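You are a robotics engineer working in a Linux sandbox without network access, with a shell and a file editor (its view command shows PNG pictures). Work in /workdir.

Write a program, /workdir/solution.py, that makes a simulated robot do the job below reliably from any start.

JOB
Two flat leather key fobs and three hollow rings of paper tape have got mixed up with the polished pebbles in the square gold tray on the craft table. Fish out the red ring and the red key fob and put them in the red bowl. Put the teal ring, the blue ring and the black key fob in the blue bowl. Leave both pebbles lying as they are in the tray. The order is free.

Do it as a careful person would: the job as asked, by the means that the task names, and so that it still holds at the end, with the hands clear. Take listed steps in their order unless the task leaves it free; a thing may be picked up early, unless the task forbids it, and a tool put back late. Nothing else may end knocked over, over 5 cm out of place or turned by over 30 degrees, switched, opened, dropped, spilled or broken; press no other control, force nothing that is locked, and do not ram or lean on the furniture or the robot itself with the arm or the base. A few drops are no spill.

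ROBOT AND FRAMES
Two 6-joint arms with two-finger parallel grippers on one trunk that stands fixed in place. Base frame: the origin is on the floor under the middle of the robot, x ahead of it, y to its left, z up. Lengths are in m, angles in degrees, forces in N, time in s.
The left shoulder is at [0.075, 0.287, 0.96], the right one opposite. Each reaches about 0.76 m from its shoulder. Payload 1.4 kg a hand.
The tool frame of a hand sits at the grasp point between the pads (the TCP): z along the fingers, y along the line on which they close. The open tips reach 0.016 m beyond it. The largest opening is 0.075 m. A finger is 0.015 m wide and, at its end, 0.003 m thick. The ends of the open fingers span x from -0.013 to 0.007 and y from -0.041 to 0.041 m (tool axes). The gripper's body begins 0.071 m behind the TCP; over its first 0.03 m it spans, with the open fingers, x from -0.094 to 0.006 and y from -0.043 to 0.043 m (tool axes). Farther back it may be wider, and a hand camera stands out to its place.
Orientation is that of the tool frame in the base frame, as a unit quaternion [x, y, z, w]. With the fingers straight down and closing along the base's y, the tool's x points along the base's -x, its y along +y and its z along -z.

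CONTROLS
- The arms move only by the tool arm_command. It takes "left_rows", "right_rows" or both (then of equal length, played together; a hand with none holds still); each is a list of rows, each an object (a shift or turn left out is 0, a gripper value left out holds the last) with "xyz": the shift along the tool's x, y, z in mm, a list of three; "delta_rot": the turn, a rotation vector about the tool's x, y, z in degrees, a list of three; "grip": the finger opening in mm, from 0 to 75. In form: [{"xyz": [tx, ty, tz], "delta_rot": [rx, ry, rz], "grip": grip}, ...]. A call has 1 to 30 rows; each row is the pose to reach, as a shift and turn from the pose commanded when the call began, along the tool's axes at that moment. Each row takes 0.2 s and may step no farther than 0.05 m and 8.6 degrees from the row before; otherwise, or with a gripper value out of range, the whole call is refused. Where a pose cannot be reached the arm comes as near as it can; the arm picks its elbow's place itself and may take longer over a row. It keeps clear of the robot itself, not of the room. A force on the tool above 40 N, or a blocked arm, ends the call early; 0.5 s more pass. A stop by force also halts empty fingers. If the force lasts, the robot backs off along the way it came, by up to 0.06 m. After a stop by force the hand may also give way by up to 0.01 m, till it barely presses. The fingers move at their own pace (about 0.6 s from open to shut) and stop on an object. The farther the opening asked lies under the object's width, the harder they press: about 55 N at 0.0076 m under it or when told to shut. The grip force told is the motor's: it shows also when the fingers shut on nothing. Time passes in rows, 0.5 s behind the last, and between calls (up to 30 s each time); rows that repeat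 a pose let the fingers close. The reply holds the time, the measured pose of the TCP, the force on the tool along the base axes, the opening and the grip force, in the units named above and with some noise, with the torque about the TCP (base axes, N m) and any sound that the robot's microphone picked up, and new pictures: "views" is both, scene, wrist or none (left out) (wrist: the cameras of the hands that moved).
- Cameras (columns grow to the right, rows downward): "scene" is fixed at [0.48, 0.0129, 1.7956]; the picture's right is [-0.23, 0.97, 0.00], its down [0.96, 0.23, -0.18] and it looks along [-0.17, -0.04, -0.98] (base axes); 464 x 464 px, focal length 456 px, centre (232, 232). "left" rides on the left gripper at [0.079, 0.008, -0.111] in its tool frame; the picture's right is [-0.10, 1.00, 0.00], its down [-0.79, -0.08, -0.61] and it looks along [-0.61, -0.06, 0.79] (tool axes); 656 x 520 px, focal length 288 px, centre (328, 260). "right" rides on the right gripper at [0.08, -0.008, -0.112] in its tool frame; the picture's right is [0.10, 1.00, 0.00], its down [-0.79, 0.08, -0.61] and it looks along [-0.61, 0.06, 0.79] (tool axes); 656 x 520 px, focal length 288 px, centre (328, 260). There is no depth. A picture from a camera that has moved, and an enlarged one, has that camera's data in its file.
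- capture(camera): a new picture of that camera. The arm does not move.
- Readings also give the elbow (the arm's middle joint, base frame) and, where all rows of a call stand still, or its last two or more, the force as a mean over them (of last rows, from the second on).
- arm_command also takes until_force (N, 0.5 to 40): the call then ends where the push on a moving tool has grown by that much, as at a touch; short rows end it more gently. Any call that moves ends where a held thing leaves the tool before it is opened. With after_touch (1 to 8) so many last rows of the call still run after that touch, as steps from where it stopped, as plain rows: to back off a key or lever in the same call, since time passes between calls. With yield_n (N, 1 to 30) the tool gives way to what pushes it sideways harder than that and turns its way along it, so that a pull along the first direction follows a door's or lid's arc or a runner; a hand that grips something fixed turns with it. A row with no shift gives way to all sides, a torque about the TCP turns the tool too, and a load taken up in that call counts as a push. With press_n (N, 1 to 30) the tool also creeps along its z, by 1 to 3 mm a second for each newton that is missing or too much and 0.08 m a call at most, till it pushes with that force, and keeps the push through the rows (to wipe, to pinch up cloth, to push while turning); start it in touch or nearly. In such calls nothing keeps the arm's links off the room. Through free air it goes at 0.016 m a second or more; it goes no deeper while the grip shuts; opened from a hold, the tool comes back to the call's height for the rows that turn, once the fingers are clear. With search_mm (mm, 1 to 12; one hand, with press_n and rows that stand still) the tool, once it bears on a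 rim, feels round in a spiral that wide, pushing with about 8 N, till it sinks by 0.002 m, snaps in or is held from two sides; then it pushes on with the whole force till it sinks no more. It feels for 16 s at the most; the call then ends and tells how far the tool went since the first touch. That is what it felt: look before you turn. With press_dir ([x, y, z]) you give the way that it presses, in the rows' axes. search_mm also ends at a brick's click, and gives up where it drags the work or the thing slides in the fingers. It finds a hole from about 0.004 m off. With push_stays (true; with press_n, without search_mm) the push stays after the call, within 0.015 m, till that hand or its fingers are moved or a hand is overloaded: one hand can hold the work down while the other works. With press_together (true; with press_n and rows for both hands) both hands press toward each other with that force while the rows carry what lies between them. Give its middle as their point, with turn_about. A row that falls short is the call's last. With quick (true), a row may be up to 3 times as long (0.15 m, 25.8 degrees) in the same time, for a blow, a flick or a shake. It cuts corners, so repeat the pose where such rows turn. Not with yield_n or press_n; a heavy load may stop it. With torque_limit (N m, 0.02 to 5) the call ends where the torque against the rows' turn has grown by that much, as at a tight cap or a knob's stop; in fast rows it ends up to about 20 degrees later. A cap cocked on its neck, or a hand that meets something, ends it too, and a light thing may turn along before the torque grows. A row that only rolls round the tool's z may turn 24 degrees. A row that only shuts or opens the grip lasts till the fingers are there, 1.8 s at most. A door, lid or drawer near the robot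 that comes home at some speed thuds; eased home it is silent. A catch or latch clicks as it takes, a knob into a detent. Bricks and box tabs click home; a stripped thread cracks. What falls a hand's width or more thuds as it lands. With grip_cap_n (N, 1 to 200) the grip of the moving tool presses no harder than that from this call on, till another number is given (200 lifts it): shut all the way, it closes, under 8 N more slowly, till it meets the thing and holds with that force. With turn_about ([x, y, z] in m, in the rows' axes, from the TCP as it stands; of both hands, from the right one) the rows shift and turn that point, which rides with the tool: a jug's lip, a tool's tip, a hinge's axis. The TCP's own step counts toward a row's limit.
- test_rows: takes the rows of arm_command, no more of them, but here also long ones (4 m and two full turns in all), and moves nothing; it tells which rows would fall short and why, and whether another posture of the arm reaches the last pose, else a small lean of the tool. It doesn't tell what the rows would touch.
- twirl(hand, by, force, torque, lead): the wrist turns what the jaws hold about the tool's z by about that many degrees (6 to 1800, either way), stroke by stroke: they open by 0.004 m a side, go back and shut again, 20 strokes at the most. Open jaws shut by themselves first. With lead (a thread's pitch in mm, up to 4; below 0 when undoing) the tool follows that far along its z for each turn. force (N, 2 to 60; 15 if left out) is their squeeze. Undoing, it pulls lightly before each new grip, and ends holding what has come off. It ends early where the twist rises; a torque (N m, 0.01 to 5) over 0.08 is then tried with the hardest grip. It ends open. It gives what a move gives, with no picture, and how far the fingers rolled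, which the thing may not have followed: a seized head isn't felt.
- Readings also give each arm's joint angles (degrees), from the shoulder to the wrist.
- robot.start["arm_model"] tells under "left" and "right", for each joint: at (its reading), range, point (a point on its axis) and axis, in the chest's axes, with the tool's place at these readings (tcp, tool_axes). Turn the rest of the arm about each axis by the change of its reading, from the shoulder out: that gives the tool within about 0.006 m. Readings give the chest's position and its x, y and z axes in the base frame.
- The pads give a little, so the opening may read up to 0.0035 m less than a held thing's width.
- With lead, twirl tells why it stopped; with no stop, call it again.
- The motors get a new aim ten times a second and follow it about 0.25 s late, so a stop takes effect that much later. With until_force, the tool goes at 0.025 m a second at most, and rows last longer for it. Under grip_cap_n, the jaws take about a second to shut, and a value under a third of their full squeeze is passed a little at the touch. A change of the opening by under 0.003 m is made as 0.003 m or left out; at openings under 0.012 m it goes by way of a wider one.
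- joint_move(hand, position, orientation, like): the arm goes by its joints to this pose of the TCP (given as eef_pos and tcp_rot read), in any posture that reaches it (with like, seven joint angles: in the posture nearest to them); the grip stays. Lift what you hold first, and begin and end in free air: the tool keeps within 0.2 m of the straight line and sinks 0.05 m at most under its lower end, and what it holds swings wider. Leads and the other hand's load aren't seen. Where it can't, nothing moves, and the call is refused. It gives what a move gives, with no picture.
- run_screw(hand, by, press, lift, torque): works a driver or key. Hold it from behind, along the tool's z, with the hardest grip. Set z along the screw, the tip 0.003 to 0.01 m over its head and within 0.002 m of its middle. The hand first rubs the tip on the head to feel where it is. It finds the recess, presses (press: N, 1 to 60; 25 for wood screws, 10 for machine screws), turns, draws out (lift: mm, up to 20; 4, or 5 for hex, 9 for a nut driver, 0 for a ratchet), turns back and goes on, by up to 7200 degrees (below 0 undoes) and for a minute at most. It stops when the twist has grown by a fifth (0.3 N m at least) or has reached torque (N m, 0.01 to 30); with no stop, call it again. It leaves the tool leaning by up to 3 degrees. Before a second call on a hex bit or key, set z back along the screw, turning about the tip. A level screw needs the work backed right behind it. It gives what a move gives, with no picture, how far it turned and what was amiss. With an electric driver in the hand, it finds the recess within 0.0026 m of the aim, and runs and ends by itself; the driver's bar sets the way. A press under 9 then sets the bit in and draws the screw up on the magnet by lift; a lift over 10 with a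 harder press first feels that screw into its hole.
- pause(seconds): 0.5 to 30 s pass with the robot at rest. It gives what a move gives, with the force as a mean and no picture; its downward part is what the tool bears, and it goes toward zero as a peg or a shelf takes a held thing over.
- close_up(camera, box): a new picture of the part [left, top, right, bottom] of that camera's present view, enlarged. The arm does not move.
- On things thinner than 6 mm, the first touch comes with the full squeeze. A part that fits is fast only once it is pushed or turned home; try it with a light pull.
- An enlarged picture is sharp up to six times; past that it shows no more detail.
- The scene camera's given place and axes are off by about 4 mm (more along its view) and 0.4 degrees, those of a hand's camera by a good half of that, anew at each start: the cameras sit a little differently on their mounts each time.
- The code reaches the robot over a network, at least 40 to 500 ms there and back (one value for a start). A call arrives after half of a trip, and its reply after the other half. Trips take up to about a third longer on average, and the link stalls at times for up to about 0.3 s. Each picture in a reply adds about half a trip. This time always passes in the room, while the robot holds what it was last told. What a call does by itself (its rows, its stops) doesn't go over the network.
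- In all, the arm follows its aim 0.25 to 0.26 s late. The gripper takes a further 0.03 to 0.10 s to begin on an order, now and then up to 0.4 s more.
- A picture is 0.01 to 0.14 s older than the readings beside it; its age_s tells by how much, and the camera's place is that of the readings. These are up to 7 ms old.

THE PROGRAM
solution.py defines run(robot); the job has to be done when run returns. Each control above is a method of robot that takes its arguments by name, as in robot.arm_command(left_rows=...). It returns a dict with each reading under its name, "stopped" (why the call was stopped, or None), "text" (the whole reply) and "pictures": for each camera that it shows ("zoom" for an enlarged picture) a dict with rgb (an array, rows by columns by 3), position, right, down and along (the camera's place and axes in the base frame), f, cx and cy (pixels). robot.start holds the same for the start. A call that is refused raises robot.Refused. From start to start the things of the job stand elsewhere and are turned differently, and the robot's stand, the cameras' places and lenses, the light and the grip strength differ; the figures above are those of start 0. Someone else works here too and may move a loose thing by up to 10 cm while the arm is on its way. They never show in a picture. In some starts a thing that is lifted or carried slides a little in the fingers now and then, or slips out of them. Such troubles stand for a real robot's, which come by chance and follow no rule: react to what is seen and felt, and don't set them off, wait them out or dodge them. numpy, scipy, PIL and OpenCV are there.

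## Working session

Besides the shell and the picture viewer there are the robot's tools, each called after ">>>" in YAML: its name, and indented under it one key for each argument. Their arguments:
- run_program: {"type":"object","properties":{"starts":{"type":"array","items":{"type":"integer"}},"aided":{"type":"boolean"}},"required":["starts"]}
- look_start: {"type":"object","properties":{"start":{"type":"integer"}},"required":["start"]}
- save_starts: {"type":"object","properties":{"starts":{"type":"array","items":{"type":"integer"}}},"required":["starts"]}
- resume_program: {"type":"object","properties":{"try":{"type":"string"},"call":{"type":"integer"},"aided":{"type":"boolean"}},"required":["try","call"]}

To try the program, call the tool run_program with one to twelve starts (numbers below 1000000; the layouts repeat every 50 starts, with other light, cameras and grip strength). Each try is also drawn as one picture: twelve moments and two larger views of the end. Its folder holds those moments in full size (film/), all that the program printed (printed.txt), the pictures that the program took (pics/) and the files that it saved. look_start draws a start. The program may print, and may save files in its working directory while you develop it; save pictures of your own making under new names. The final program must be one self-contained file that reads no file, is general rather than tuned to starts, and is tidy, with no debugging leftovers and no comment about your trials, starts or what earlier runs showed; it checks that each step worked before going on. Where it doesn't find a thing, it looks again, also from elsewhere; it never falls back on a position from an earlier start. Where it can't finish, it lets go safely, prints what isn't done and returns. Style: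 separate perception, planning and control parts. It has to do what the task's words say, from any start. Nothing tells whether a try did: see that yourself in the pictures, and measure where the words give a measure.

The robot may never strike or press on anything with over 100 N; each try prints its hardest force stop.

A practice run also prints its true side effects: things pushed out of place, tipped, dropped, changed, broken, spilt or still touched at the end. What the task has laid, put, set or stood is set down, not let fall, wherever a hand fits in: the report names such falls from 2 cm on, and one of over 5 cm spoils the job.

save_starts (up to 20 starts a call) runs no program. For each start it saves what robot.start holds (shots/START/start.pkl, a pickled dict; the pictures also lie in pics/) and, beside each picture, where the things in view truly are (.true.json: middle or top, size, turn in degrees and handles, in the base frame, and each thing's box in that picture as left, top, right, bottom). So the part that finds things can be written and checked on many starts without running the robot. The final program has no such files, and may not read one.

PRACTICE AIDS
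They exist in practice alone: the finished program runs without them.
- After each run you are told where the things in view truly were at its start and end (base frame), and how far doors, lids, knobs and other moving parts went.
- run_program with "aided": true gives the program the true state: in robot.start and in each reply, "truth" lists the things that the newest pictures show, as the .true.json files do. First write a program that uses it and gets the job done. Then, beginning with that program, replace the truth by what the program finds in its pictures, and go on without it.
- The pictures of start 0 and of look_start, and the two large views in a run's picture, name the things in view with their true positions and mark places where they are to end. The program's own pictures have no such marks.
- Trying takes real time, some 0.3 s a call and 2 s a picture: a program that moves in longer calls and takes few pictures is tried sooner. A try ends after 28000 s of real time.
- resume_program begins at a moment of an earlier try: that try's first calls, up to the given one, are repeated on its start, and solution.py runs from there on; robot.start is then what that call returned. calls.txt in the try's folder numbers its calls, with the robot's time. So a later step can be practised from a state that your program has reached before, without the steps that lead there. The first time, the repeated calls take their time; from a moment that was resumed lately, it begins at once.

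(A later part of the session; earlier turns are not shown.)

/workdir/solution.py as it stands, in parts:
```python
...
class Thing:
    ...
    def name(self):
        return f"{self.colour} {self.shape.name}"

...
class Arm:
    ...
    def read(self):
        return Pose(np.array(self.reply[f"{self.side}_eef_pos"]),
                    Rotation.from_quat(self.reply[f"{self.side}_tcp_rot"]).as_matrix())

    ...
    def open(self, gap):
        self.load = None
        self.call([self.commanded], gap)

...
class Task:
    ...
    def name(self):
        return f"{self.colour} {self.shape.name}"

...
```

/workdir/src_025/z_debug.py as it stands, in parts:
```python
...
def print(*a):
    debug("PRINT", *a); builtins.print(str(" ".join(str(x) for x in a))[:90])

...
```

```bash
cd /workdir && sed -n 860,1270p solution.py
```

```text
# ======================================================================================
# Planning
# ======================================================================================

CLEAR_Z = TRAY_RIM_Z + 0.026  # lowest point of hand and load on the way; the arm may sag and the load slide down
HOVER = 0.024                 # height over its goal from which the hand takes its last look
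SPARE_GAP = 0.018             # how much wider than a thing the fingers come down
RELEASE_GAP = 0.010           # how much wider than a thing they open to let it go
GRIP_DEPTH = 0.0065           # how far the fingertips reach below the middle of a thing
WALL_GRIP = 0.011             # opening at which flat pads hold a ring's round wall
RING_SEAT = 0.0245            # two rings lie this far to each side of a bowl's middle


class Kinematics:
    """Joint model of one arm, for many poses at a time."""

    def __init__(self, start, side):
        model = start["arm_model"][side]
        chest = Pose(np.array(start["chest position"]), np.array(start["chest axes"]).T)
        joints = [k for k, axis in enumerate(model["axis"]) if any(axis)]
        self.home = np.radians(model["at"])[joints]
        self.limits = np.radians(model["range"])[joints]
        self.points = chest.place(np.array(model["point"])[joints])
        self.axes = unit(np.array(model["axis"])[joints] @ chest.R.T)
        tool_R = Rotation.from_matrix(np.array(model["tool_axes"]).T).as_matrix()
        self.tool = chest @ Pose(np.array(model["tcp"]), tool_R)
        self.shoulder = self.points[0]

    def azimuth(self, point):
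        """Direction in which the point lies from the arm's first joint."""
        offset = point - self.shoulder
        return np.arctan2(offset[..., 1], offset[..., 0])

    def forward(self, angles):
        """Tool positions, orientations and Jacobians for rows of joint angles."""
        R, shift = np.tile(np.eye(3), (len(angles), 1, 1)), np.zeros((len(angles), 3))
        axes, points = [], []
        for axis, point, change in zip(self.axes, self.points, (angles - self.home).T):
            axes.append(R @ axis)
            points.append(R @ point + shift)
            R = R @ turn(np.outer(change, axis))
            shift = points[-1] - R @ point
        position, axes, points = R @ self.tool.p + shift, np.stack(axes, 2), np.stack(points, 2)
        linear = np.cross(axes, position[:, :, None] - points, axis=1)
        return position, R @ self.tool.R, np.concatenate([linear, axes], 1)

    def inverse(self, poses):
        """Elbow-up joint angles for the poses, and how far each stays from the joints' ends (< 0: out of reach)."""
        position, R = np.array([pose.p for pose in poses]), np.array([pose.R for pose in poses])
        angles = np.tile(np.radians([0.0, 45, 70, 60, 90, 0]), (len(poses), 1))
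        angles[:, 0] = self.azimuth(position) * self.axes[0, 2]
        roll = self.forward(angles)[1].transpose(0, 2, 1) @ R
        angles[:, 5] = (np.arctan2(roll[:, 1, 0] - roll[:, 0, 1], roll[:, 0, 0] + roll[:, 1, 1])
                        * np.sign(self.axes[5] @ self.tool.R[:, 2]))
        weights = np.array([1, 1, 1, 0.2, 0.2, 0.2])
        for _ in range(20):
            reached, reached_R, jacobian = self.forward(angles)
            miss = np.c_[position - reached, turn_between(reached_R, R)] * weights
            jacobian = jacobian * weights[:, None]
            across = jacobian.transpose(0, 2, 1)
            change = np.linalg.solve(across @ jacobian + 1e-4 * np.eye(6), across @ miss[:, :, None])
            angles += np.clip(change[:, :, 0], -0.4, 0.4)
            angles[:, 2] = np.maximum(angles[:, 2], 20 * DEG)
        room = np.minimum(angles - self.limits[:, 0], self.limits[:, 1] - angles).min(1)
        room = np.minimum(room, (angles[:, 2] - 24 * DEG) / 3)
        return angles, np.where(np.linalg.norm(miss, axis=1) < 1e-3, room, -1.0)

    def swing(self, start, end, heights):
        """Poses from start to end along a straight line in joint space.

        `heights` gives a pose's lowest point; that changes evenly on the way.
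        """
        (first, last), _ = self.inverse([start, end])
        shares = np.linspace(0, 1, 41)[1:-1]
        positions, orientations, _ = self.forward(first + shares[:, None] * (last - first))
        wanted = heights(start) + shares * (heights(end) - heights(start))
        poses = [Pose(p, R) for p, R in zip(positions, orientations)]
        return [pose.shifted((z - heights(pose)) * UP) for pose, z in zip(poses, wanted)] + [end]


def tool_axes(closing, lean):
    """Fingers down and closing along a level line, their tips swung forward about that line by the lean."""
    return np.column_stack([np.cross(closing, -UP), closing, -UP]) @ turn([0, -lean, 0])


def lean_of(tool):
    return np.arctan2(-tool.R[2, 0], -tool.R[2, 2])


def lowest(tool, gap, load=None):
    """Height of the lowest point of the fingers and of their load (a thing in the tool frame)."""
    points = [finger_points(gap, side)[:16] for side in (1, -1)] + ([load.corners] if load else [])
    return tool.place(np.vstack(points))[:, 2].min()


def raised(tool, gap, height, load=None):
    """The tool pose moved up or down so that the lowest point of fingers and load is at this height."""
    return tool.shifted((height - lowest(tool, gap, load)) * UP)


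class Obstacles:
    """What the hand has to avoid while it takes or sets down an item, perhaps inside a vessel.

    All that lies beyond that vessel's wall counts as solid, so the fingers never close on the wall.
    """

    def __init__(self, scene, item, vessel):
        self.vessel = vessel
        self.bodies = [(outline, TRAY_FLOOR_Z + PEBBLE_HEIGHT) for outline in scene.pebbles]
        self.bodies += [(convex_outline(thing.corners[::3]), thing.corners[:, 2].max())
                        for thing in [*scene.vessels, *scene.others(item)] if thing is not vessel]

    def distance(self, points):
        """Distance of each point from the nearest obstacle; negative inside."""
        nearest = room_in(self.vessel, points) if self.vessel else np.full(len(points), np.inf)
        for outline, top in self.bodies:
            sides = np.roll(outline, -1, 0) - outline
            normals = unit(np.c_[sides[:, 1], -sides[:, 0]])
            beside = (points[:, :2] @ normals.T - (outline * normals).sum(1)).max(1)
            above = points[:, 2] - top
            nearest = np.minimum(nearest, np.where((beside > 0) & (above > 0), np.hypot(beside, above),
                                                   np.maximum(beside, above)))
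        return nearest

    def clearance(self, tools, gaps):
        """Least room round the fingers and the camera, for each tool pose with its finger opening."""
        points = np.array([tool.place(np.vstack([finger_points(gap, 1), finger_points(gap, -1), CAMERA_CENTRE]))
                           for tool, gap in zip(tools, gaps)])
        room = self.distance(points.reshape(-1, 3)).reshape(len(tools), -1)
        camera_room = np.minimum(room[:, -1], points[:, -1, 2] - TRAY_RIM_Z + 0.015) - CAMERA_RADIUS
        return np.minimum(room[:, :-1].min(1), camera_room)


def crowding(room):
    """Cost of having so little room."""
    return np.where(room > -0.002, (np.maximum(0.0, 0.010 - room) / 0.003) ** 2, np.inf)


def strain(arm, low, high):
    """Cost of each pair of poses for the arm's joints; infinite where one is out of reach."""
    angles, room = arm.kinematics.inverse([arm.as_read(pose) for pose in low + high])
    room = np.minimum(room[:len(low)], room[len(low):])
    cost = (np.maximum(0, 6 * DEG - room) / (3 * DEG)) ** 2 + (angles[:len(low), 5] / (90 * DEG)) ** 2
    return np.where(room > 1 * DEG, cost, np.inf)


@dataclass
class Grasp:
    tool: Pose
    width: float    # of the thing between the pads
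    gap: float      # opening with which the fingers come down
    on_floor: bool  # the fingertips have to bear on the floor to get hold of it
    cost: float


@dataclass
class Pinch:
    """A way for the pads to meet a thing."""
    line: np.ndarray  # level, along which they close
    tips: np.ndarray  # the point midway between the fingertips
    width: float
    cost: float
    in_bore: bool = False


def pinch_across(item, line, askew, cost=0.0, shift=0.0):
    """The whole item between the pads, which meet it askew by so much, and so far from its middle."""
    width = np.ptp(item.corners @ line)
    tips = item.pose.p + shift * np.cross(line, UP) - (width / 2 * np.tan(askew) + GRIP_DEPTH) * UP
    return Pinch(line, tips, width, cost + (askew / (10 * DEG)) ** 2 + abs(shift) / 0.004)


def fob_pinches(fob):
    """By its long sides or else by its ends, never so far off its middle that the pads miss the straight edges."""
    for axis, play, cost in ((fob.pose.R[:, 1], 0.003 + 0.005 * np.cos(fob.tilt) ** 2, 0.0),
                             (fob.pose.R[:, 0], 0.003, 3.0)):
        askew = np.arcsin(min(abs(axis[2]), 1))
        for sign, shift in product((1, -1), (0.0, play, -play)):
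            if askew < 46 * DEG:
                yield pinch_across(fob, sign * unit(axis * (1, 1, 0)), askew, cost, shift)


def ring_pinches(ring):
    """From outside; where there is no room for that, by its wall if it lies and by its faces if it stands."""
    axis = ring.pose.R[:, 2]
    for line in map(heading, np.arange(0, 360, 10) * DEG):
        askew = np.arcsin(min(abs(line @ axis), 1))
        if askew < 25 * DEG:
            yield pinch_across(ring, line, askew)
        if ring.tilt < 20 * DEG:
            for side in (1, -1):
                outward = side * unit(line - (line @ axis) * axis)
                tips = ring.pose.p + (RING_RADIUS - WALL_GRIP / 2) * outward - 0.001 * UP
                yield Pinch(line, tips, WALL_GRIP, 5 + (ring.tilt / (10 * DEG)) ** 2, in_bore=True)
    if ring.tilt > 55 * DEG:
        for line in np.outer((1, -1), unit(axis * (1, 1, 0))):
            yield Pinch(line, ring.pose.p + 0.004 * UP, np.ptp(ring.corners @ line), 3 + 9 * abs(axis[2]))


def grasp_options(item, floor):
    pinches, best_lean = (ring_pinches, 15 * DEG) if item.shape is RING else (fob_pinches, 5 * DEG)
    for pinch, lean in product(pinches(item), np.arange(-6, 46, 3) * DEG):
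        on_floor = pinch.tips[2] < floor - 0.002
        # The tips' lowest corner is set off so that a finger is centred in a bore, or its touch on the thing.
        offset = 0.0098 - 0.0135 * lean if pinch.in_bore else 0.0015 / max(on_floor * np.tan(lean), 0.3)
        corner = np.r_[pinch.tips[:2], max(pinch.tips[2], floor)] - offset * np.cross(pinch.line, UP)
        R = tool_axes(pinch.line, lean)
        tool = raised(Pose(corner - R @ TIP_CORNER, R), pinch.width, corner[2])
        for spare, cost in ((SPARE_GAP, 0.0), (0.55 * SPARE_GAP, 2.0)):
            yield Grasp(tool, pinch.width, min(pinch.width + spare, FULL_GAP), on_floor,
                        pinch.cost + cost + abs(lean - best_lean) / (10 * DEG))


def plan_grasp(arm, scene, item, extra_cost):
    """Grasps that are in reach and free, best first: the cheapest of each way to have the item in the hand."""
    options = list(grasp_options(item, scene.level_under(item)))
    obstacles = Obstacles(scene, item, scene.vessel_at(item.pose.p))
    rooms = obstacles.clearance([option.tool for option in options], [option.gap for option in options])
    options = [replace(option, cost=option.cost + cost + extra_cost(option))
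               for option, cost in zip(options, crowding(rooms)) if np.isfinite(cost)]
    if not options:
        return []
    tools = [option.tool for option in options]
    eyes = np.array([[tool.place(CAMERA_CENTRE) + HOVER * UP] for tool in tools])
    hidden = 1 - in_sight(item, item.corners[::6], eyes, scene.screens).mean(1)
    costs = (strain(arm, tools, [raised(option.tool, option.gap, CLEAR_Z) for option in options])
             + (hidden / 0.3) ** 2 + [option.cost for option in options])
    by_kind = {}
    for k in np.argsort(costs)[:np.isfinite(costs).sum()]:
        aside = tools[k].inverse().place(item.pose.p)[1]
        kind = round(lean_of(tools[k]) / DEG), round(options[k].width / 0.015), round(aside / 0.015)
        by_kind.setdefault(kind, replace(options[k], cost=costs[k]))
    return list(by_kind.values())


def distance_from(thing, point):
    """Level distance of a point from the thing's outline; negative inside."""
    return -cv2.pointPolygonTest(convex_outline(thing.corners).astype(np.float32), point[:2].tolist(), True)


def bowl_seats(arm, scene, item, bowl, rings_to_come):
    """Places (point, cost) for an item in a bowl, leaving room for the rings that are there or are to come."""
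    rings = [thing for thing in scene.others(item) if thing.shape is RING and scene.vessel_at(thing.pose.p) is bowl]
    middle, outward = bowl.pose.p, arm.kinematics.azimuth(bowl.pose.p)
    if item.shape is FOB or not (rings or rings_to_come):
        points = [middle, middle - 0.012 * heading(outward)]
    elif rings:
        around = [middle + RING_SEAT * heading(yaw * DEG) for yaw in range(0, 360, 5)]
        points = [max(around, key=lambda point: min(distance_from(ring, point) for ring in rings))]
    else:
        points = [middle + RING_SEAT * heading(outward + yaw) for yaw in (0, 1, -1, 2, -2)]
    seats = []
    for k, point in enumerate(points):
        under = [ring.corners[:, 2].max() for ring in rings
                 if ring.tilt < 45 * DEG and distance_from(ring, point) < RING_RADIUS - 0.005]
        floor = max(under, default=BOWL_FLOOR_Z + (FOB_THICKNESS if item.shape is RING else 0))
        seats.append((np.r_[point[:2], floor], ((k + 1) // 2) ** 2 * 1.5))
    return seats


def tray_seats(scene, item, towards):
    """The free places (point, cost) on the tray's floor that are nearest to a point."""
    grid = np.arange(-0.09, 0.091, 0.015)
    points = scene.tray.pose.place([(x, y, TRAY_FLOOR_Z - TRAY_RIM_Z) for x in grid for y in grid])
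    room = Obstacles(scene, item, scene.tray).distance(points) - np.linalg.norm(item.shape.corners[:, :2], axis=1).max()
    costs = crowding(room - 0.005) + np.linalg.norm((points - towards)[:, :2], axis=1) / 0.03
    return [(points[k], costs[k] - costs.min()) for k in np.argsort(costs)[:3] if np.isfinite(costs[k])]


@dataclass
class Release:
    R: np.ndarray     # of the tool
    seat: np.ndarray  # the point under the load's middle on which it is to rest
    cost: float

    def tool(self, gap, load):
        return raised(Pose(self.seat - self.R @ load.pose.p, self.R), gap, self.seat[2], load)


def plan_release(arm, scene, load, gap, seats, vessel):
    """The best way to set a load down, as level as may be, on one of the seats; None if there is none."""
    level = np.arctan(load.pose.R[0, 2] / (load.pose.R[2, 2] or 1e-9)) / DEG
    leans = np.unique(np.clip([level, level + 6, level - 6, level + 12, level - 12, 0, 20, 40, 52], -15, 52)) * DEG
    tilts = [load.turned(tool_axes(heading(0), lean) @ load.pose.R).tilt for lean in leans]
    options = [Release(tool_axes(heading(yaw), lean), seat, seat_cost + 2 * np.log1p((tilt / (6 * DEG)) ** 2))
               for seat, seat_cost in seats for lean, tilt in zip(leans, tilts) for yaw in np.arange(0, 360, 10) * DEG]
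    if not options:
        return None
    tools = [option.tool(gap, load) for option in options]
    room = Obstacles(scene, load, vessel).clearance(tools, [gap] * len(tools))
    costs = (crowding(room + 0.002) + strain(arm, tools, [raised(tool, gap, CLEAR_Z, load) for tool in tools])
             + [option.cost for option in options])
    return replace(options[costs.argmin()], cost=costs.min()) if np.isfinite(costs.min()) else None


def plan_look(arm, point):
    """A tool pose from which the hand's camera overlooks the surroundings of the point, or None."""
    across = heading(arm.kinematics.azimuth(point) + np.pi / 2)
    tools = [Pose(np.r_[point[:2], CLEAR_Z + 0.06], tool_axes(across, lean)) for lean in np.arange(15, 61, 5) * DEG]
    return next((tool for tool, room in zip(tools, arm.kinematics.inverse(tools)[1]) if room > 3 * DEG), None)


# ======================================================================================
# Control
# ======================================================================================

GRIP_FORCE = 8.0  # N
LEAST_HOLD = 2.0  # N; with less the fingers are still closing
EMPTY_GAP = 0.0015
# How far the hand's pose may be from where it is believed to be, before and after its first sighting.
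UNCALIBRATED = np.array([0.02] * 3 + [4 * DEG] * 3)
CALIBRATED = np.array([0.02] * 3 + [1.2 * DEG] * 3)


class Setback(Exception):
    """A step did not work; the table has to be surveyed again."""


class Arm:
    """One arm. Poses are true ones in the surveyed room, unless they are called read or commanded."""

    def __init__(self, robot, side):
        self.robot, self.side = robot, side
        self.kinematics = Kinematics(robot.start, side)
        self.gains = white_balance(robot.start["pictures"][side])
        self.reply = robot.start
        self.commanded = self.read
        self.load = None          # the thing in the fingers, in the tool frame
        self.held_gap = FULL_GAP  # the opening at which it was taken
        self.error = np.zeros(6)  # true less read pose; its turn is in axes that swing round with the arm
        self.sightings = []       # (place, error) of each time that the camera told the true pose
        self.mount = (0.6, None)  # best (quality, pose) of the camera in the tool frame
        self.camera_view()

    # ---- readings

    @property
    def read(self):
        return Pose(np.array(self.reply[f"{self.side}_eef_pos"]),
                    Rotation.from_quat(self.reply[f"{self.side}_tcp_rot"]).as_matrix())

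    @property
    def gap(self):
        return self.reply[f"{self.side}_finger_gap"]

    @property
    def holding(self):
        return self.gap > EMPTY_GAP and self.reply[f"{self.side}_gripper_force"] > LEAST_HOLD

    @property
    def release_gap(self):
        return self.gap + RELEASE_GAP

    @property
    def pose(self):
        return self.read.nudged(self.error_at(self.read.p))

    @property
    def lag(self):
        """How far friction, sag or a touch keep the tool from its command."""
        return self.read.step_to(self.commanded)

    @property
    def reach(self):
        return apart(self.read.p, self.kinematics.shoulder)

    @property
    def uncertainty(self):
        return CALIBRATED if self.sightings else UNCALIBRATED

    def error_at(self, point):
        return np.r_[self.error[:3], turn(self.kinematics.azimuth(point) * UP) @ self.error[3:]]

    def as_read(self, pose):
        return pose.nudged(-self.error_at(pose.p))

    def camera_view(self):
        """The last picture of the hand's camera, in the tool frame, with the hand masked out."""
        view = View.of(self.reply["pictures"][self.side], self.gains)
        view = view.at(self.read.inverse() @ view.pose)
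        if self.gap > 0.055:
            self.mount = max(self.mount, calibrate_mount(view, self.gap), key=lambda mount: mount[0])
        palm = np.vstack([finger_points(FULL_GAP, side)[-8:] for side in (1, -1)])
        return view.at(self.mount[1] or view.pose).without(
            finger_points(self.gap, 1), finger_points(self.gap, -1), np.vstack([palm, palm - 0.04 * UP]))

    def look(self):
        """A new picture of the hand's camera, placed in the room. It also tells how a load sits in the fingers."""
        self.call([self.commanded], views="wrist")
        view = self.camera_view()
        if self.load:
            self.load = track_load(view, self.load)
            view = view.without(self.load.corners, grow=8)
        return view.at(self.pose @ view.pose)

    def learn(self, view, fitted):
        """Learn the tool's true pose from a picture of `look` and the place that its camera has been fitted to."""
        pose = fitted.pose @ view.pose.inverse() @ self.pose
        error = self.read.step_to(pose)
        self.error = np.r_[error[:3], error[3:] @ turn(self.kinematics.azimuth(pose.p) * UP)]
        self.sightings.append((pose.p, self.error))

    # ---- moving

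    def call(self, poses, gap=None, views="none", **options):
        rows = []
        for pose in poses:
            relative = self.commanded.inverse() @ pose
            rows.append({"xyz": (1000 * relative.p).tolist(),
```

```bash
cd /workdir && sed -n 1270,1680p solution.py
```

```text
            rows.append({"xyz": (1000 * relative.p).tolist(),
                         "delta_rot": Rotation.from_matrix(relative.R).as_rotvec(degrees=True).tolist()})
            if gap is not None:
                rows[-1]["grip"] = 1000 * float(np.clip(gap, 0, FULL_GAP))
        try:
            self.reply = self.robot.arm_command(**{f"{self.side}_rows": rows}, views=views, **options)
        except self.robot.Refused as refusal:
            raise Setback(f"a move was refused: {refusal}") from None
        ended_short = self.reply["stopped"] or f"{self.side} hand out of reach" in self.reply["text"]
        self.commanded = self.read if ended_short else poses[-1]
        if self.reply["stopped"]:
            raise Setback(self.reply["stopped"])
        if self.load and not self.holding:
            raise Setback(f"the {self.load.name} has left the fingers")
        if self.load and self.gap > self.held_gap + 0.001:
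            self.held_gap = FULL_GAP
            raise Setback(f"something besides the {self.load.name} is prying the fingers apart")

    def follow(self, path, pace, gap=None):
        """Command poses along the path, in rows of at most `pace` metres and 7 degrees."""
        path = [self.commanded, *path]
        steps = [a.step_to(b) for a, b in zip(path, path[1:])]
        lengths = [max(np.linalg.norm(step[:3]) / pace, np.linalg.norm(step[3:]) / (7 * DEG), 1e-6) for step in steps]
        marks = np.cumsum([0] + lengths)
        poses = []
        for mark in np.linspace(0, marks[-1], int(np.ceil(marks[-1])) + 1)[1:]:
            k = min(np.searchsorted(marks, mark) - 1, len(steps) - 1)
            poses.append(path[k].nudged(steps[k] * (mark - marks[k]) / lengths[k]))
        poses.append(poses[-1])
        for first in range(0, len(poses), 30):
            self.call(poses[first:first + 30], gap)

    def swing(self, pose, gap=None, pace=0.03):
        """A long move above the things, with the errors that the arm showed last near its goal."""
        if self.sightings:
            _, self.error = min(reversed(self.sightings), key=lambda sighting: round(apart(sighting[0], pose.p), 2))
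        goal = self.as_read(pose).shifted(max(self.lag[2], 0) * UP)
        path = self.kinematics.swing(self.commanded, goal, lambda tool: lowest(tool, self.gap, self.load))
        self.follow(path, pace, gap)

    def approach(self, pose, gap=None):
        """A short move, corrected until the tool stands at the pose or slightly under it."""
        for attempt in range(4):
            miss = self.pose.step_to(pose)
            if 0 < miss[2] < 0.005:
                miss[2] = 0
            if (np.linalg.norm(miss[:2]) < 0.003 and -0.006 < miss[2] <= 0 and np.linalg.norm(miss[3:]) < 1 * DEG
                    and (attempt or gap is None)):
                return
            if self.lag[2] < -0.025:
                raise Setback("something is in the hand's way")
            self.follow([self.commanded.nudged(miss)], 0.015, gap)

    def descend(self, pose, beyond=0.0):
        """Down to the pose, or so far beyond it, unless the tool touches first. Gives its height over the pose."""
        most_lag = max(0.03 * self.reach, 0.005 - self.lag[2])
        for _ in range(10):
            miss = self.pose.step_to(pose)
            height, spare = -miss[2], most_lag + self.lag[2]
            if height + beyond < 0.001 or spare < 0.001:
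                break
            if height > 0.005:
                step = np.r_[miss[:2], -np.clip(height - 0.006, 0.002, 0.010), miss[3:]]
            else:
                step = np.r_[0, 0, -min(height + beyond, spare), 0, 0, 0]
            self.follow([self.commanded.nudged(step)], 0.005)
        return self.pose.p[2] - pose.p[2]

    def rise(self):
        """Straight up till fingers and load are clear of the rims."""
        for _ in range(3):
            missing = CLEAR_Z - lowest(self.pose, self.gap, self.load)
            if missing < 0.002:
                return
            self.follow([self.read.shifted((missing + max(self.lag[2], 0.012 * self.reach)) * UP)], 0.015)

    def shut(self):
        self.call([self.commanded], 0.0, grip_cap_n=GRIP_FORCE)
        self.call([self.commanded] * 2)
        self.held_gap = self.gap

    def open(self, gap):
        self.load = None
        self.call([self.commanded], gap)

    def carry_over(self, pose):
        """Lift the load and bring it to above this tool pose."""
        self.rise()
        self.swing(raised(pose, self.gap, CLEAR_Z, self.load), pace=0.025)

    def hover(self, pose, rim, gap=None):
        """Line up over this tool pose just above the height of a rim, then come down to a little over the pose."""
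        self.approach(raised(pose, gap or self.gap, rim + 0.009, self.load), gap)
        self.approach(pose.shifted(HOVER * UP))

    def release(self):
        self.open(self.release_gap)
        self.rise()

    def put_down(self, pose, most_height):
        """Carry the load to this tool pose and let it go there, unless it comes to rest too high."""
        self.carry_over(pose)
        self.hover(pose, TRAY_RIM_Z)
        if self.descend(pose, beyond=0.001) > most_height:
            raise Setback(f"the {self.load.name} is held up above its place")
        self.release()

    def let_go(self, origin):
        """After a setback with a load: put it back where it was taken, or else down on the spot, and open."""
        try:
            if self.holding:
                self.put_down(origin, np.inf)
        except Setback:
            if self.holding:
                self.descend(raised(self.pose, self.gap, TABLE_Z, self.load))
        finally:
            if self.load:
                self.open(self.release_gap)

    def park(self):
        """Up and out to the side, clear of the table and of the scene camera's view of it."""
        outward = np.sign(self.kinematics.shoulder[1]) * 50 * DEG
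        place = np.r_[(self.kinematics.shoulder + 0.26 * heading(outward))[:2], 0.99]
        if np.linalg.norm(self.pose.p - place) > 0.04:
            self.rise()
            self.swing(Pose(place, tool_axes(heading(outward + np.pi / 2), 5 * DEG)), pace=0.04)


# ======================================================================================
# The job
# ======================================================================================

MOST_TRIES = 9      # for each thing
MOST_REGRIPS = 2    # for a thing that has slipped into its bowl
MOST_DRIFT = 0.025  # a thing seen farther than this from its place has been moved; else the hand is off
DETOUR_COST = 12    # of setting a thing down in the tray on its way, against the costs of the planner


@dataclass
class Task:
    shape: Shape
    colour: str
    bowl: str
    tries: int = 0
    detours: int = 0         # times that it was set down in the tray for want of a good way to its bowl
    regrips: int = 0         # tries to take it up again after it has slipped into its bowl
    set_down: bool = False   # a hand has set it into its bowl
    in_bowl: bool = False    # it was in its bowl when last seen
    last_seen: np.ndarray = None
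    failures: list = field(default_factory=list)  # tool poses of grasps that came to nothing

    @property
    def name(self):
        return f"{self.colour} {self.shape.name}"

    @property
    def done(self):
        return self.in_bowl and (self.set_down or self.regrips >= MOST_REGRIPS)


@dataclass
class Plan:
    arm: Arm
    grasp: Grasp
    direct: bool  # straight to the bowl, not by way of a better place in the tray
    cost: float


class Job:
    def __init__(self, robot):
        self.arms = [Arm(robot, side) for side in ("left", "right")]
        self.surveyor = Surveyor(robot)
        self.scene = Scene()
        # The flat fobs go first, so that the rings come to lie on them.
        self.tasks = [Task(FOB, "red", "red"), Task(RING, "red", "red"),
                      Task(FOB, "black", "blue"), Task(RING, "teal", "blue"), Task(RING, "blue", "blue")]

    def arms_near(self, point):
        """Both arms, the nearer first."""
        return sorted(self.arms, key=lambda arm: apart(arm.kinematics.shoulder, point))

    # ---- knowing where things are

    def survey(self, tasks):
        self.scene = self.surveyor.survey([(task.shape, task.colour) for task in tasks],
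                                          [task.name for task in tasks if task.done], self.scene)
        if self.scene.tray is None:
            raise Setback("the tray is not to be seen")
        for task in tasks:
            if task.name in self.scene.items:
                self.note(task, self.scene.items[task.name])

    def note(self, task, item):
        self.scene.items[task.name] = item
        bowl = self.scene.bowl_of(item)
        task.last_seen = item.pose.p
        task.in_bowl = bowl is not None and bowl.colour == task.bowl
        task.set_down = task.set_down and task.in_bowl

    def look_around(self, shape, colour, points):
        """Seek with the hands' cameras what the scene camera has not found."""
        for point in points:
            arm = self.arms_near(point)[0]
            vantage = plan_look(arm, point)
            if vantage is None:
                continue
            arm.swing(vantage, gap=FULL_GAP)
            view = arm.look()
            arm.park()
            search, level = (find_bowl, BOWL_RIM_Z) if shape is BOWL else (find_anyhow, self.scene.floor_at(point))
            quality, thing = search(view, Thing.lying(shape, colour, point, level), 0.12)
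            if quality > SEEN + 0.1:
                self.scene.views[thing.name] = view
                return thing
        raise Setback(f"the {colour} {shape.name} is not to be seen")

    def sight_item(self, arm, item, radius, strict):
        """Find the item with the hand's camera, and from it the hand. Gives the item's refined pose."""
        view = arm.look().behind(self.scene.screens)
        quality, seen = recognise(view, item, radius, self.scene.views[item.name])
        for bowl in self.scene.bowls.values():
            # What lies in or behind a bowl is hard to make out; then the bowl tells where the hand is.
            if quality < WELL_SEEN and apart(bowl.pose.p, item.pose.p) < BOWL_RADIUS + 0.035:
                if self.sight_bowl(arm, view, bowl, radius) is bowl:
                    return item
        if quality < SEEN + 0.15 * strict or apart(seen.pose.p, item.pose.p) > radius:
            raise Setback(f"the {item.name} is not where it was")
        raised_by = max(seen.pose.p[2] - item.pose.p[2] - 0.012, 0)  # it may lie on something
        level = item.tilt < 1 * DEG and seen.tilt < 3 * arm.uncertainty[3] + 2 * DEG and not raised_by
        expected = item.at(Pose(item.pose.p + raised_by * UP, (seen.levelled() if level else seen).pose.R))
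        landmarks = self.scene.landmarks(item)
        fit = locate_camera(view, expected, seen, landmarks, RESTING if level else TUMBLED, arm.uncertainty)
        for thing, support, sight in zip(landmarks, fit.support[1:], fit.sight[1:]):
            if strict and support < 0.3 and sight > 0.7:
                raise Setback(f"the {thing.name} is not where it was")
        arm.learn(view, fit.view)
        return fit.things[0] if fit.things[0].tilt > 4 * DEG else fit.things[0].levelled()

    def sight_bowl(self, arm, view, bowl, radius):
        """Find the bowl in a picture of the hand's camera, and from it the hand. Gives the bowl as seen, or None."""
        quality, seen = find_bowl(view, bowl, radius)
        if quality < SEEN:
            return None
        if apart(seen.pose.p, bowl.pose.p) > MOST_DRIFT:
            return bowl.shifted((seen.pose.p - bowl.pose.p) * (1, 1, 0))
        arm.learn(view, locate_camera(view, bowl, seen, [], SURVEYED, arm.uncertainty).view)
        return bowl

    # ---- planning

    def release_in_bowl(self, arm, task, load, gap):
        bowl = self.scene.bowls[task.bowl]
        more_rings = any(other.shape is RING and other.bowl == task.bowl for other in self.tasks if other is not task)
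        seats = bowl_seats(arm, self.scene, load, bowl, more_rings)
        if task.detours:  # the hand may not fit down to the floor of a far bowl; then it goes as low as it can
            seats += [(point + height * UP, cost + height / 0.001) for point, cost in seats for height in (0.015, 0.03)]
        return plan_release(arm, self.scene, load, gap, seats, bowl)

    def release_in_tray(self, arm, task, load, gap):
        shoulder = self.arms_near(self.scene.bowls[task.bowl].pose.p)[0].kinematics.shoulder
        return plan_release(arm, self.scene, load, gap, tray_seats(self.scene, load, shoulder), self.scene.tray)

    def plan(self, task, item, arms, like=None):
        """The cheapest way to take the item and bring it to its bowl or nearer to it; `like` is a grasp to keep to."""
        def extra_cost(grasp):
            cost = 2.5 * sum(apart(tool.p, grasp.tool.p) < 0.025 and abs(tool.R[:, 1] @ grasp.tool.R[:, 1]) > 0.9
                             for tool in task.failures)
            return cost + (angle_between(like.tool.R, grasp.tool.R) / (20 * DEG) if like else 0)

        best = Plan(None, None, False, np.inf)
        for arm in arms:
            grasps = plan_grasp(arm, self.scene, item, extra_cost)
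            for direct, planner in ((True, self.release_in_bowl), (False, self.release_in_tray)):
                for grasp in grasps:
                    cost = grasp.cost + (0 if direct else DETOUR_COST * (1 + task.detours))
                    if cost < best.cost - 1:
                        load = item.at(grasp.tool.inverse() @ item.pose)
                        release = planner(arm, task, load, grasp.width + RELEASE_GAP)
                        if release and cost + release.cost < best.cost:
                            best = Plan(arm, grasp, direct, cost + release.cost)
            if best.cost < DETOUR_COST:
                break
        if best.arm is None:
            raise Setback(f"there is no way to take the {item.name}")
        return best

    # ---- acting

    def pick(self, task, item, plan):
        """Take hold of the item. Gives the plan as it was carried out."""
        arm, strict = plan.arm, task.tries < MOST_TRIES / 2
        for _ in range(3):
            arm.swing(raised(plan.grasp.tool, plan.grasp.gap, CLEAR_Z), gap=plan.grasp.gap)
            item = self.sight_item(arm, item, 0.03, strict)
            before, plan = plan, self.plan(task, item, [arm], like=plan.grasp)
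            if angle_between(before.grasp.tool.R, plan.grasp.tool.R) < 25 * DEG:
                break
        else:
            raise Setback(f"it is not clear how the {item.name} lies")
        grasp = plan.grasp
        arm.hover(grasp.tool, max(TRAY_RIM_Z, item.bottom + 0.012), grasp.gap)
        closer = self.sight_item(arm, item, 0.012, strict)
        line, leeway = grasp.tool.R[:, 1], 0.004 + 0.008 * np.sin(closer.tilt)
        if abs(np.ptp(closer.corners @ line) - np.ptp(item.corners @ line)) > leeway:
            raise Setback(f"the {item.name} does not lie as it did")
        grasp.tool = grasp.tool.shifted(closer.pose.p - item.pose.p)
        if arm.descend(grasp.tool, beyond=0.003 * grasp.on_floor) > 0.006:
            raise Setback(f"the fingers are held up above the {item.name}")
        arm.shut()
        if not arm.holding or abs(arm.gap - grasp.width + 0.001) > leeway:
            arm.open(grasp.gap)
            raise Setback(f"the fingers missed the {item.name}")
        task.set_down = task.in_bowl = False
        arm.load = closer.at(arm.pose.inverse() @ closer.pose.shifted((arm.pose.p - grasp.tool.p) @ line * line))
        return plan

    def carry_to_bowl(self, arm, task):
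        """Bring the load over its bowl, following the bowl if it has been moved. Gives the way to release it."""
        for _ in range(4):
            bowl, gap = self.scene.bowls[task.bowl], arm.release_gap
            release = self.release_in_bowl(arm, task, arm.load, gap)
            if release is None:
                break
            arm.carry_over(release.tool(gap, arm.load))
            seen = self.sight_bowl(arm, arm.look(), bowl, 0.12)
            if seen is bowl:
                return release
            if seen:
                self.scene.shift_bowl(bowl, seen.pose.p - bowl.pose.p)
            elif aside := plan_look(arm, self.scene.tray.pose.p):
                arm.carry_over(aside)
                self.survey([other for other in self.tasks if other.done])
        raise Setback(f"the {task.name} cannot be brought to the {task.bowl} bowl")

    def set_into_bowl(self, arm, task):
        """Set the load down in its bowl. Where it comes to rest too high, lift it and aim again."""
        for most_height in (0.006, 0.006, 0.018):
            release, bowl = self.carry_to_bowl(arm, task), self.scene.bowls[task.bowl]
            arm.hover(release.tool(arm.release_gap, arm.load), BOWL_RIM_Z)
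            in_place = self.sight_bowl(arm, arm.look(), bowl, 0.02) in (bowl, None)
            if in_place and arm.descend(release.tool(arm.release_gap, arm.load), beyond=0.001) < most_height:
                arm.release()
                task.set_down = True
                return
        raise Setback(f"the {task.name} is held up above its place")

    def transfer(self, task):
        tray = self.scene.tray.pose.p
        if task.bowl not in self.scene.bowls:
            sides = [tray + (x, y, 0) for x in (-0.05, 0.08) for y in (0.28, -0.28)]
            self.scene.bowls[task.bowl] = self.look_around(BOWL, task.bowl, sides)
        bowl = self.scene.bowls[task.bowl]
        if task.name not in self.scene.items:
            points = (task.last_seen, bowl.pose.p, tray, (bowl.pose.p + tray) / 2)
            self.note(task, self.look_around(task.shape, task.colour, [point for point in points if point is not None]))
            if task.done:
                return
        item = self.scene.items[task.name]
        plan = self.plan(task, item, self.arms_near(bowl.pose.p))
        try:
            plan = self.pick(task, item, plan)
        except Setback:
            task.failures.append(plan.grasp.tool)
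            raise
        arm = plan.arm
        try:
            if plan.direct:
                self.set_into_bowl(arm, task)
            elif release := self.release_in_tray(arm, task, arm.load, arm.release_gap):
                arm.put_down(release.tool(arm.release_gap, arm.load), 0.018)
                task.detours += 1
        finally:
            task.last_seen = arm.pose.p
            if arm.load:
                arm.let_go(plan.grasp.tool)

    def next_task(self):
        """Look at the table with the hands out of the way and choose what to try next; None if nothing is left."""
        for arm in self.arms:
            arm.park()
        self.survey(self.tasks)
        undone = [task for task in self.tasks if not task.done and task.tries < MOST_TRIES]
        # A stubborn thing waits till the others are gone.
        return min(undone, key=lambda task: task.tries // 3, default=None)

    def run(self):
        for _ in range((MOST_TRIES + MOST_REGRIPS + 1) * len(self.tasks)):
            try:
                task = self.next_task()
                if task is None:
                    break
                task.regrips += task.in_bowl
                task.tries += not task.in_bowl
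                self.transfer(task)
            except (Setback, cv2.error, np.linalg.LinAlgError) as setback:
                print(f"Setback: {setback}")
        self.report()

    def report(self):
        for task in self.tasks:
            if not task.in_bowl:
                print(f"Not done: the {task.name} was not seen in the {task.bowl} bowl.")
            elif not task.set_down:
                print(f"The {task.name} is in the {task.bowl} bowl, but it slipped in and could not be set down anew.")
        if all(task.in_bowl and task.set_down for task in self.tasks):
            print("Done: all five things were set down and seen in their bowls.")


def run(robot):
    Job(robot).run()
```

```bash
cd /workdir && python3 - <<'E'
import ast,re,collections
src=open('solution.py').read()
t=ast.parse(src)
names=collections.Counter(re.findall(r'[A-Za-z_][A-Za-z_0-9]*',src))
for n in ast.walk(t):
    if isinstance(n,(ast.FunctionDef,ast.ClassDef)) and names[n.name]<2 and not n.name.startswith('__'): print('unused def',n.name)
for n in t.body:
    if isinstance(n,ast.Assign):
        for x in ast.walk(n.targets[0]):
            if isinstance(x,ast.Name) and names[x.id]<2: print('unused const',x.id)
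for f in ast.walk(t):
    if isinstance(f,ast.FunctionDef):
        st={x.id for x in ast.walk(f) if isinstance(x,ast.Name) and isinstance(x.ctx,ast.Store)}
        ld={x.id for x in ast.walk(f) if isinstance(x,ast.Name) and isinstance(x.ctx,ast.Load)}
        u=st-ld-{'_'}
        if u: print(f.name,u)
        a={x.arg for x in f.args.args}-ld-{'self','cls'}
        if a: print('args',f.name,a)
print('open(' in src, 'truth' in src)
E
grep -n "open(\|pickle\|truth" solution.py; md5sum solution.py; cp solution.py final_029.py
```

```text
True False
1351:    def open(self, gap):
1366:        self.open(self.release_gap)
1387:                self.open(self.release_gap)
1580:            arm.open(grasp.gap)
88dd6625120c66dff83d13ba9fb57a33  solution.py
```

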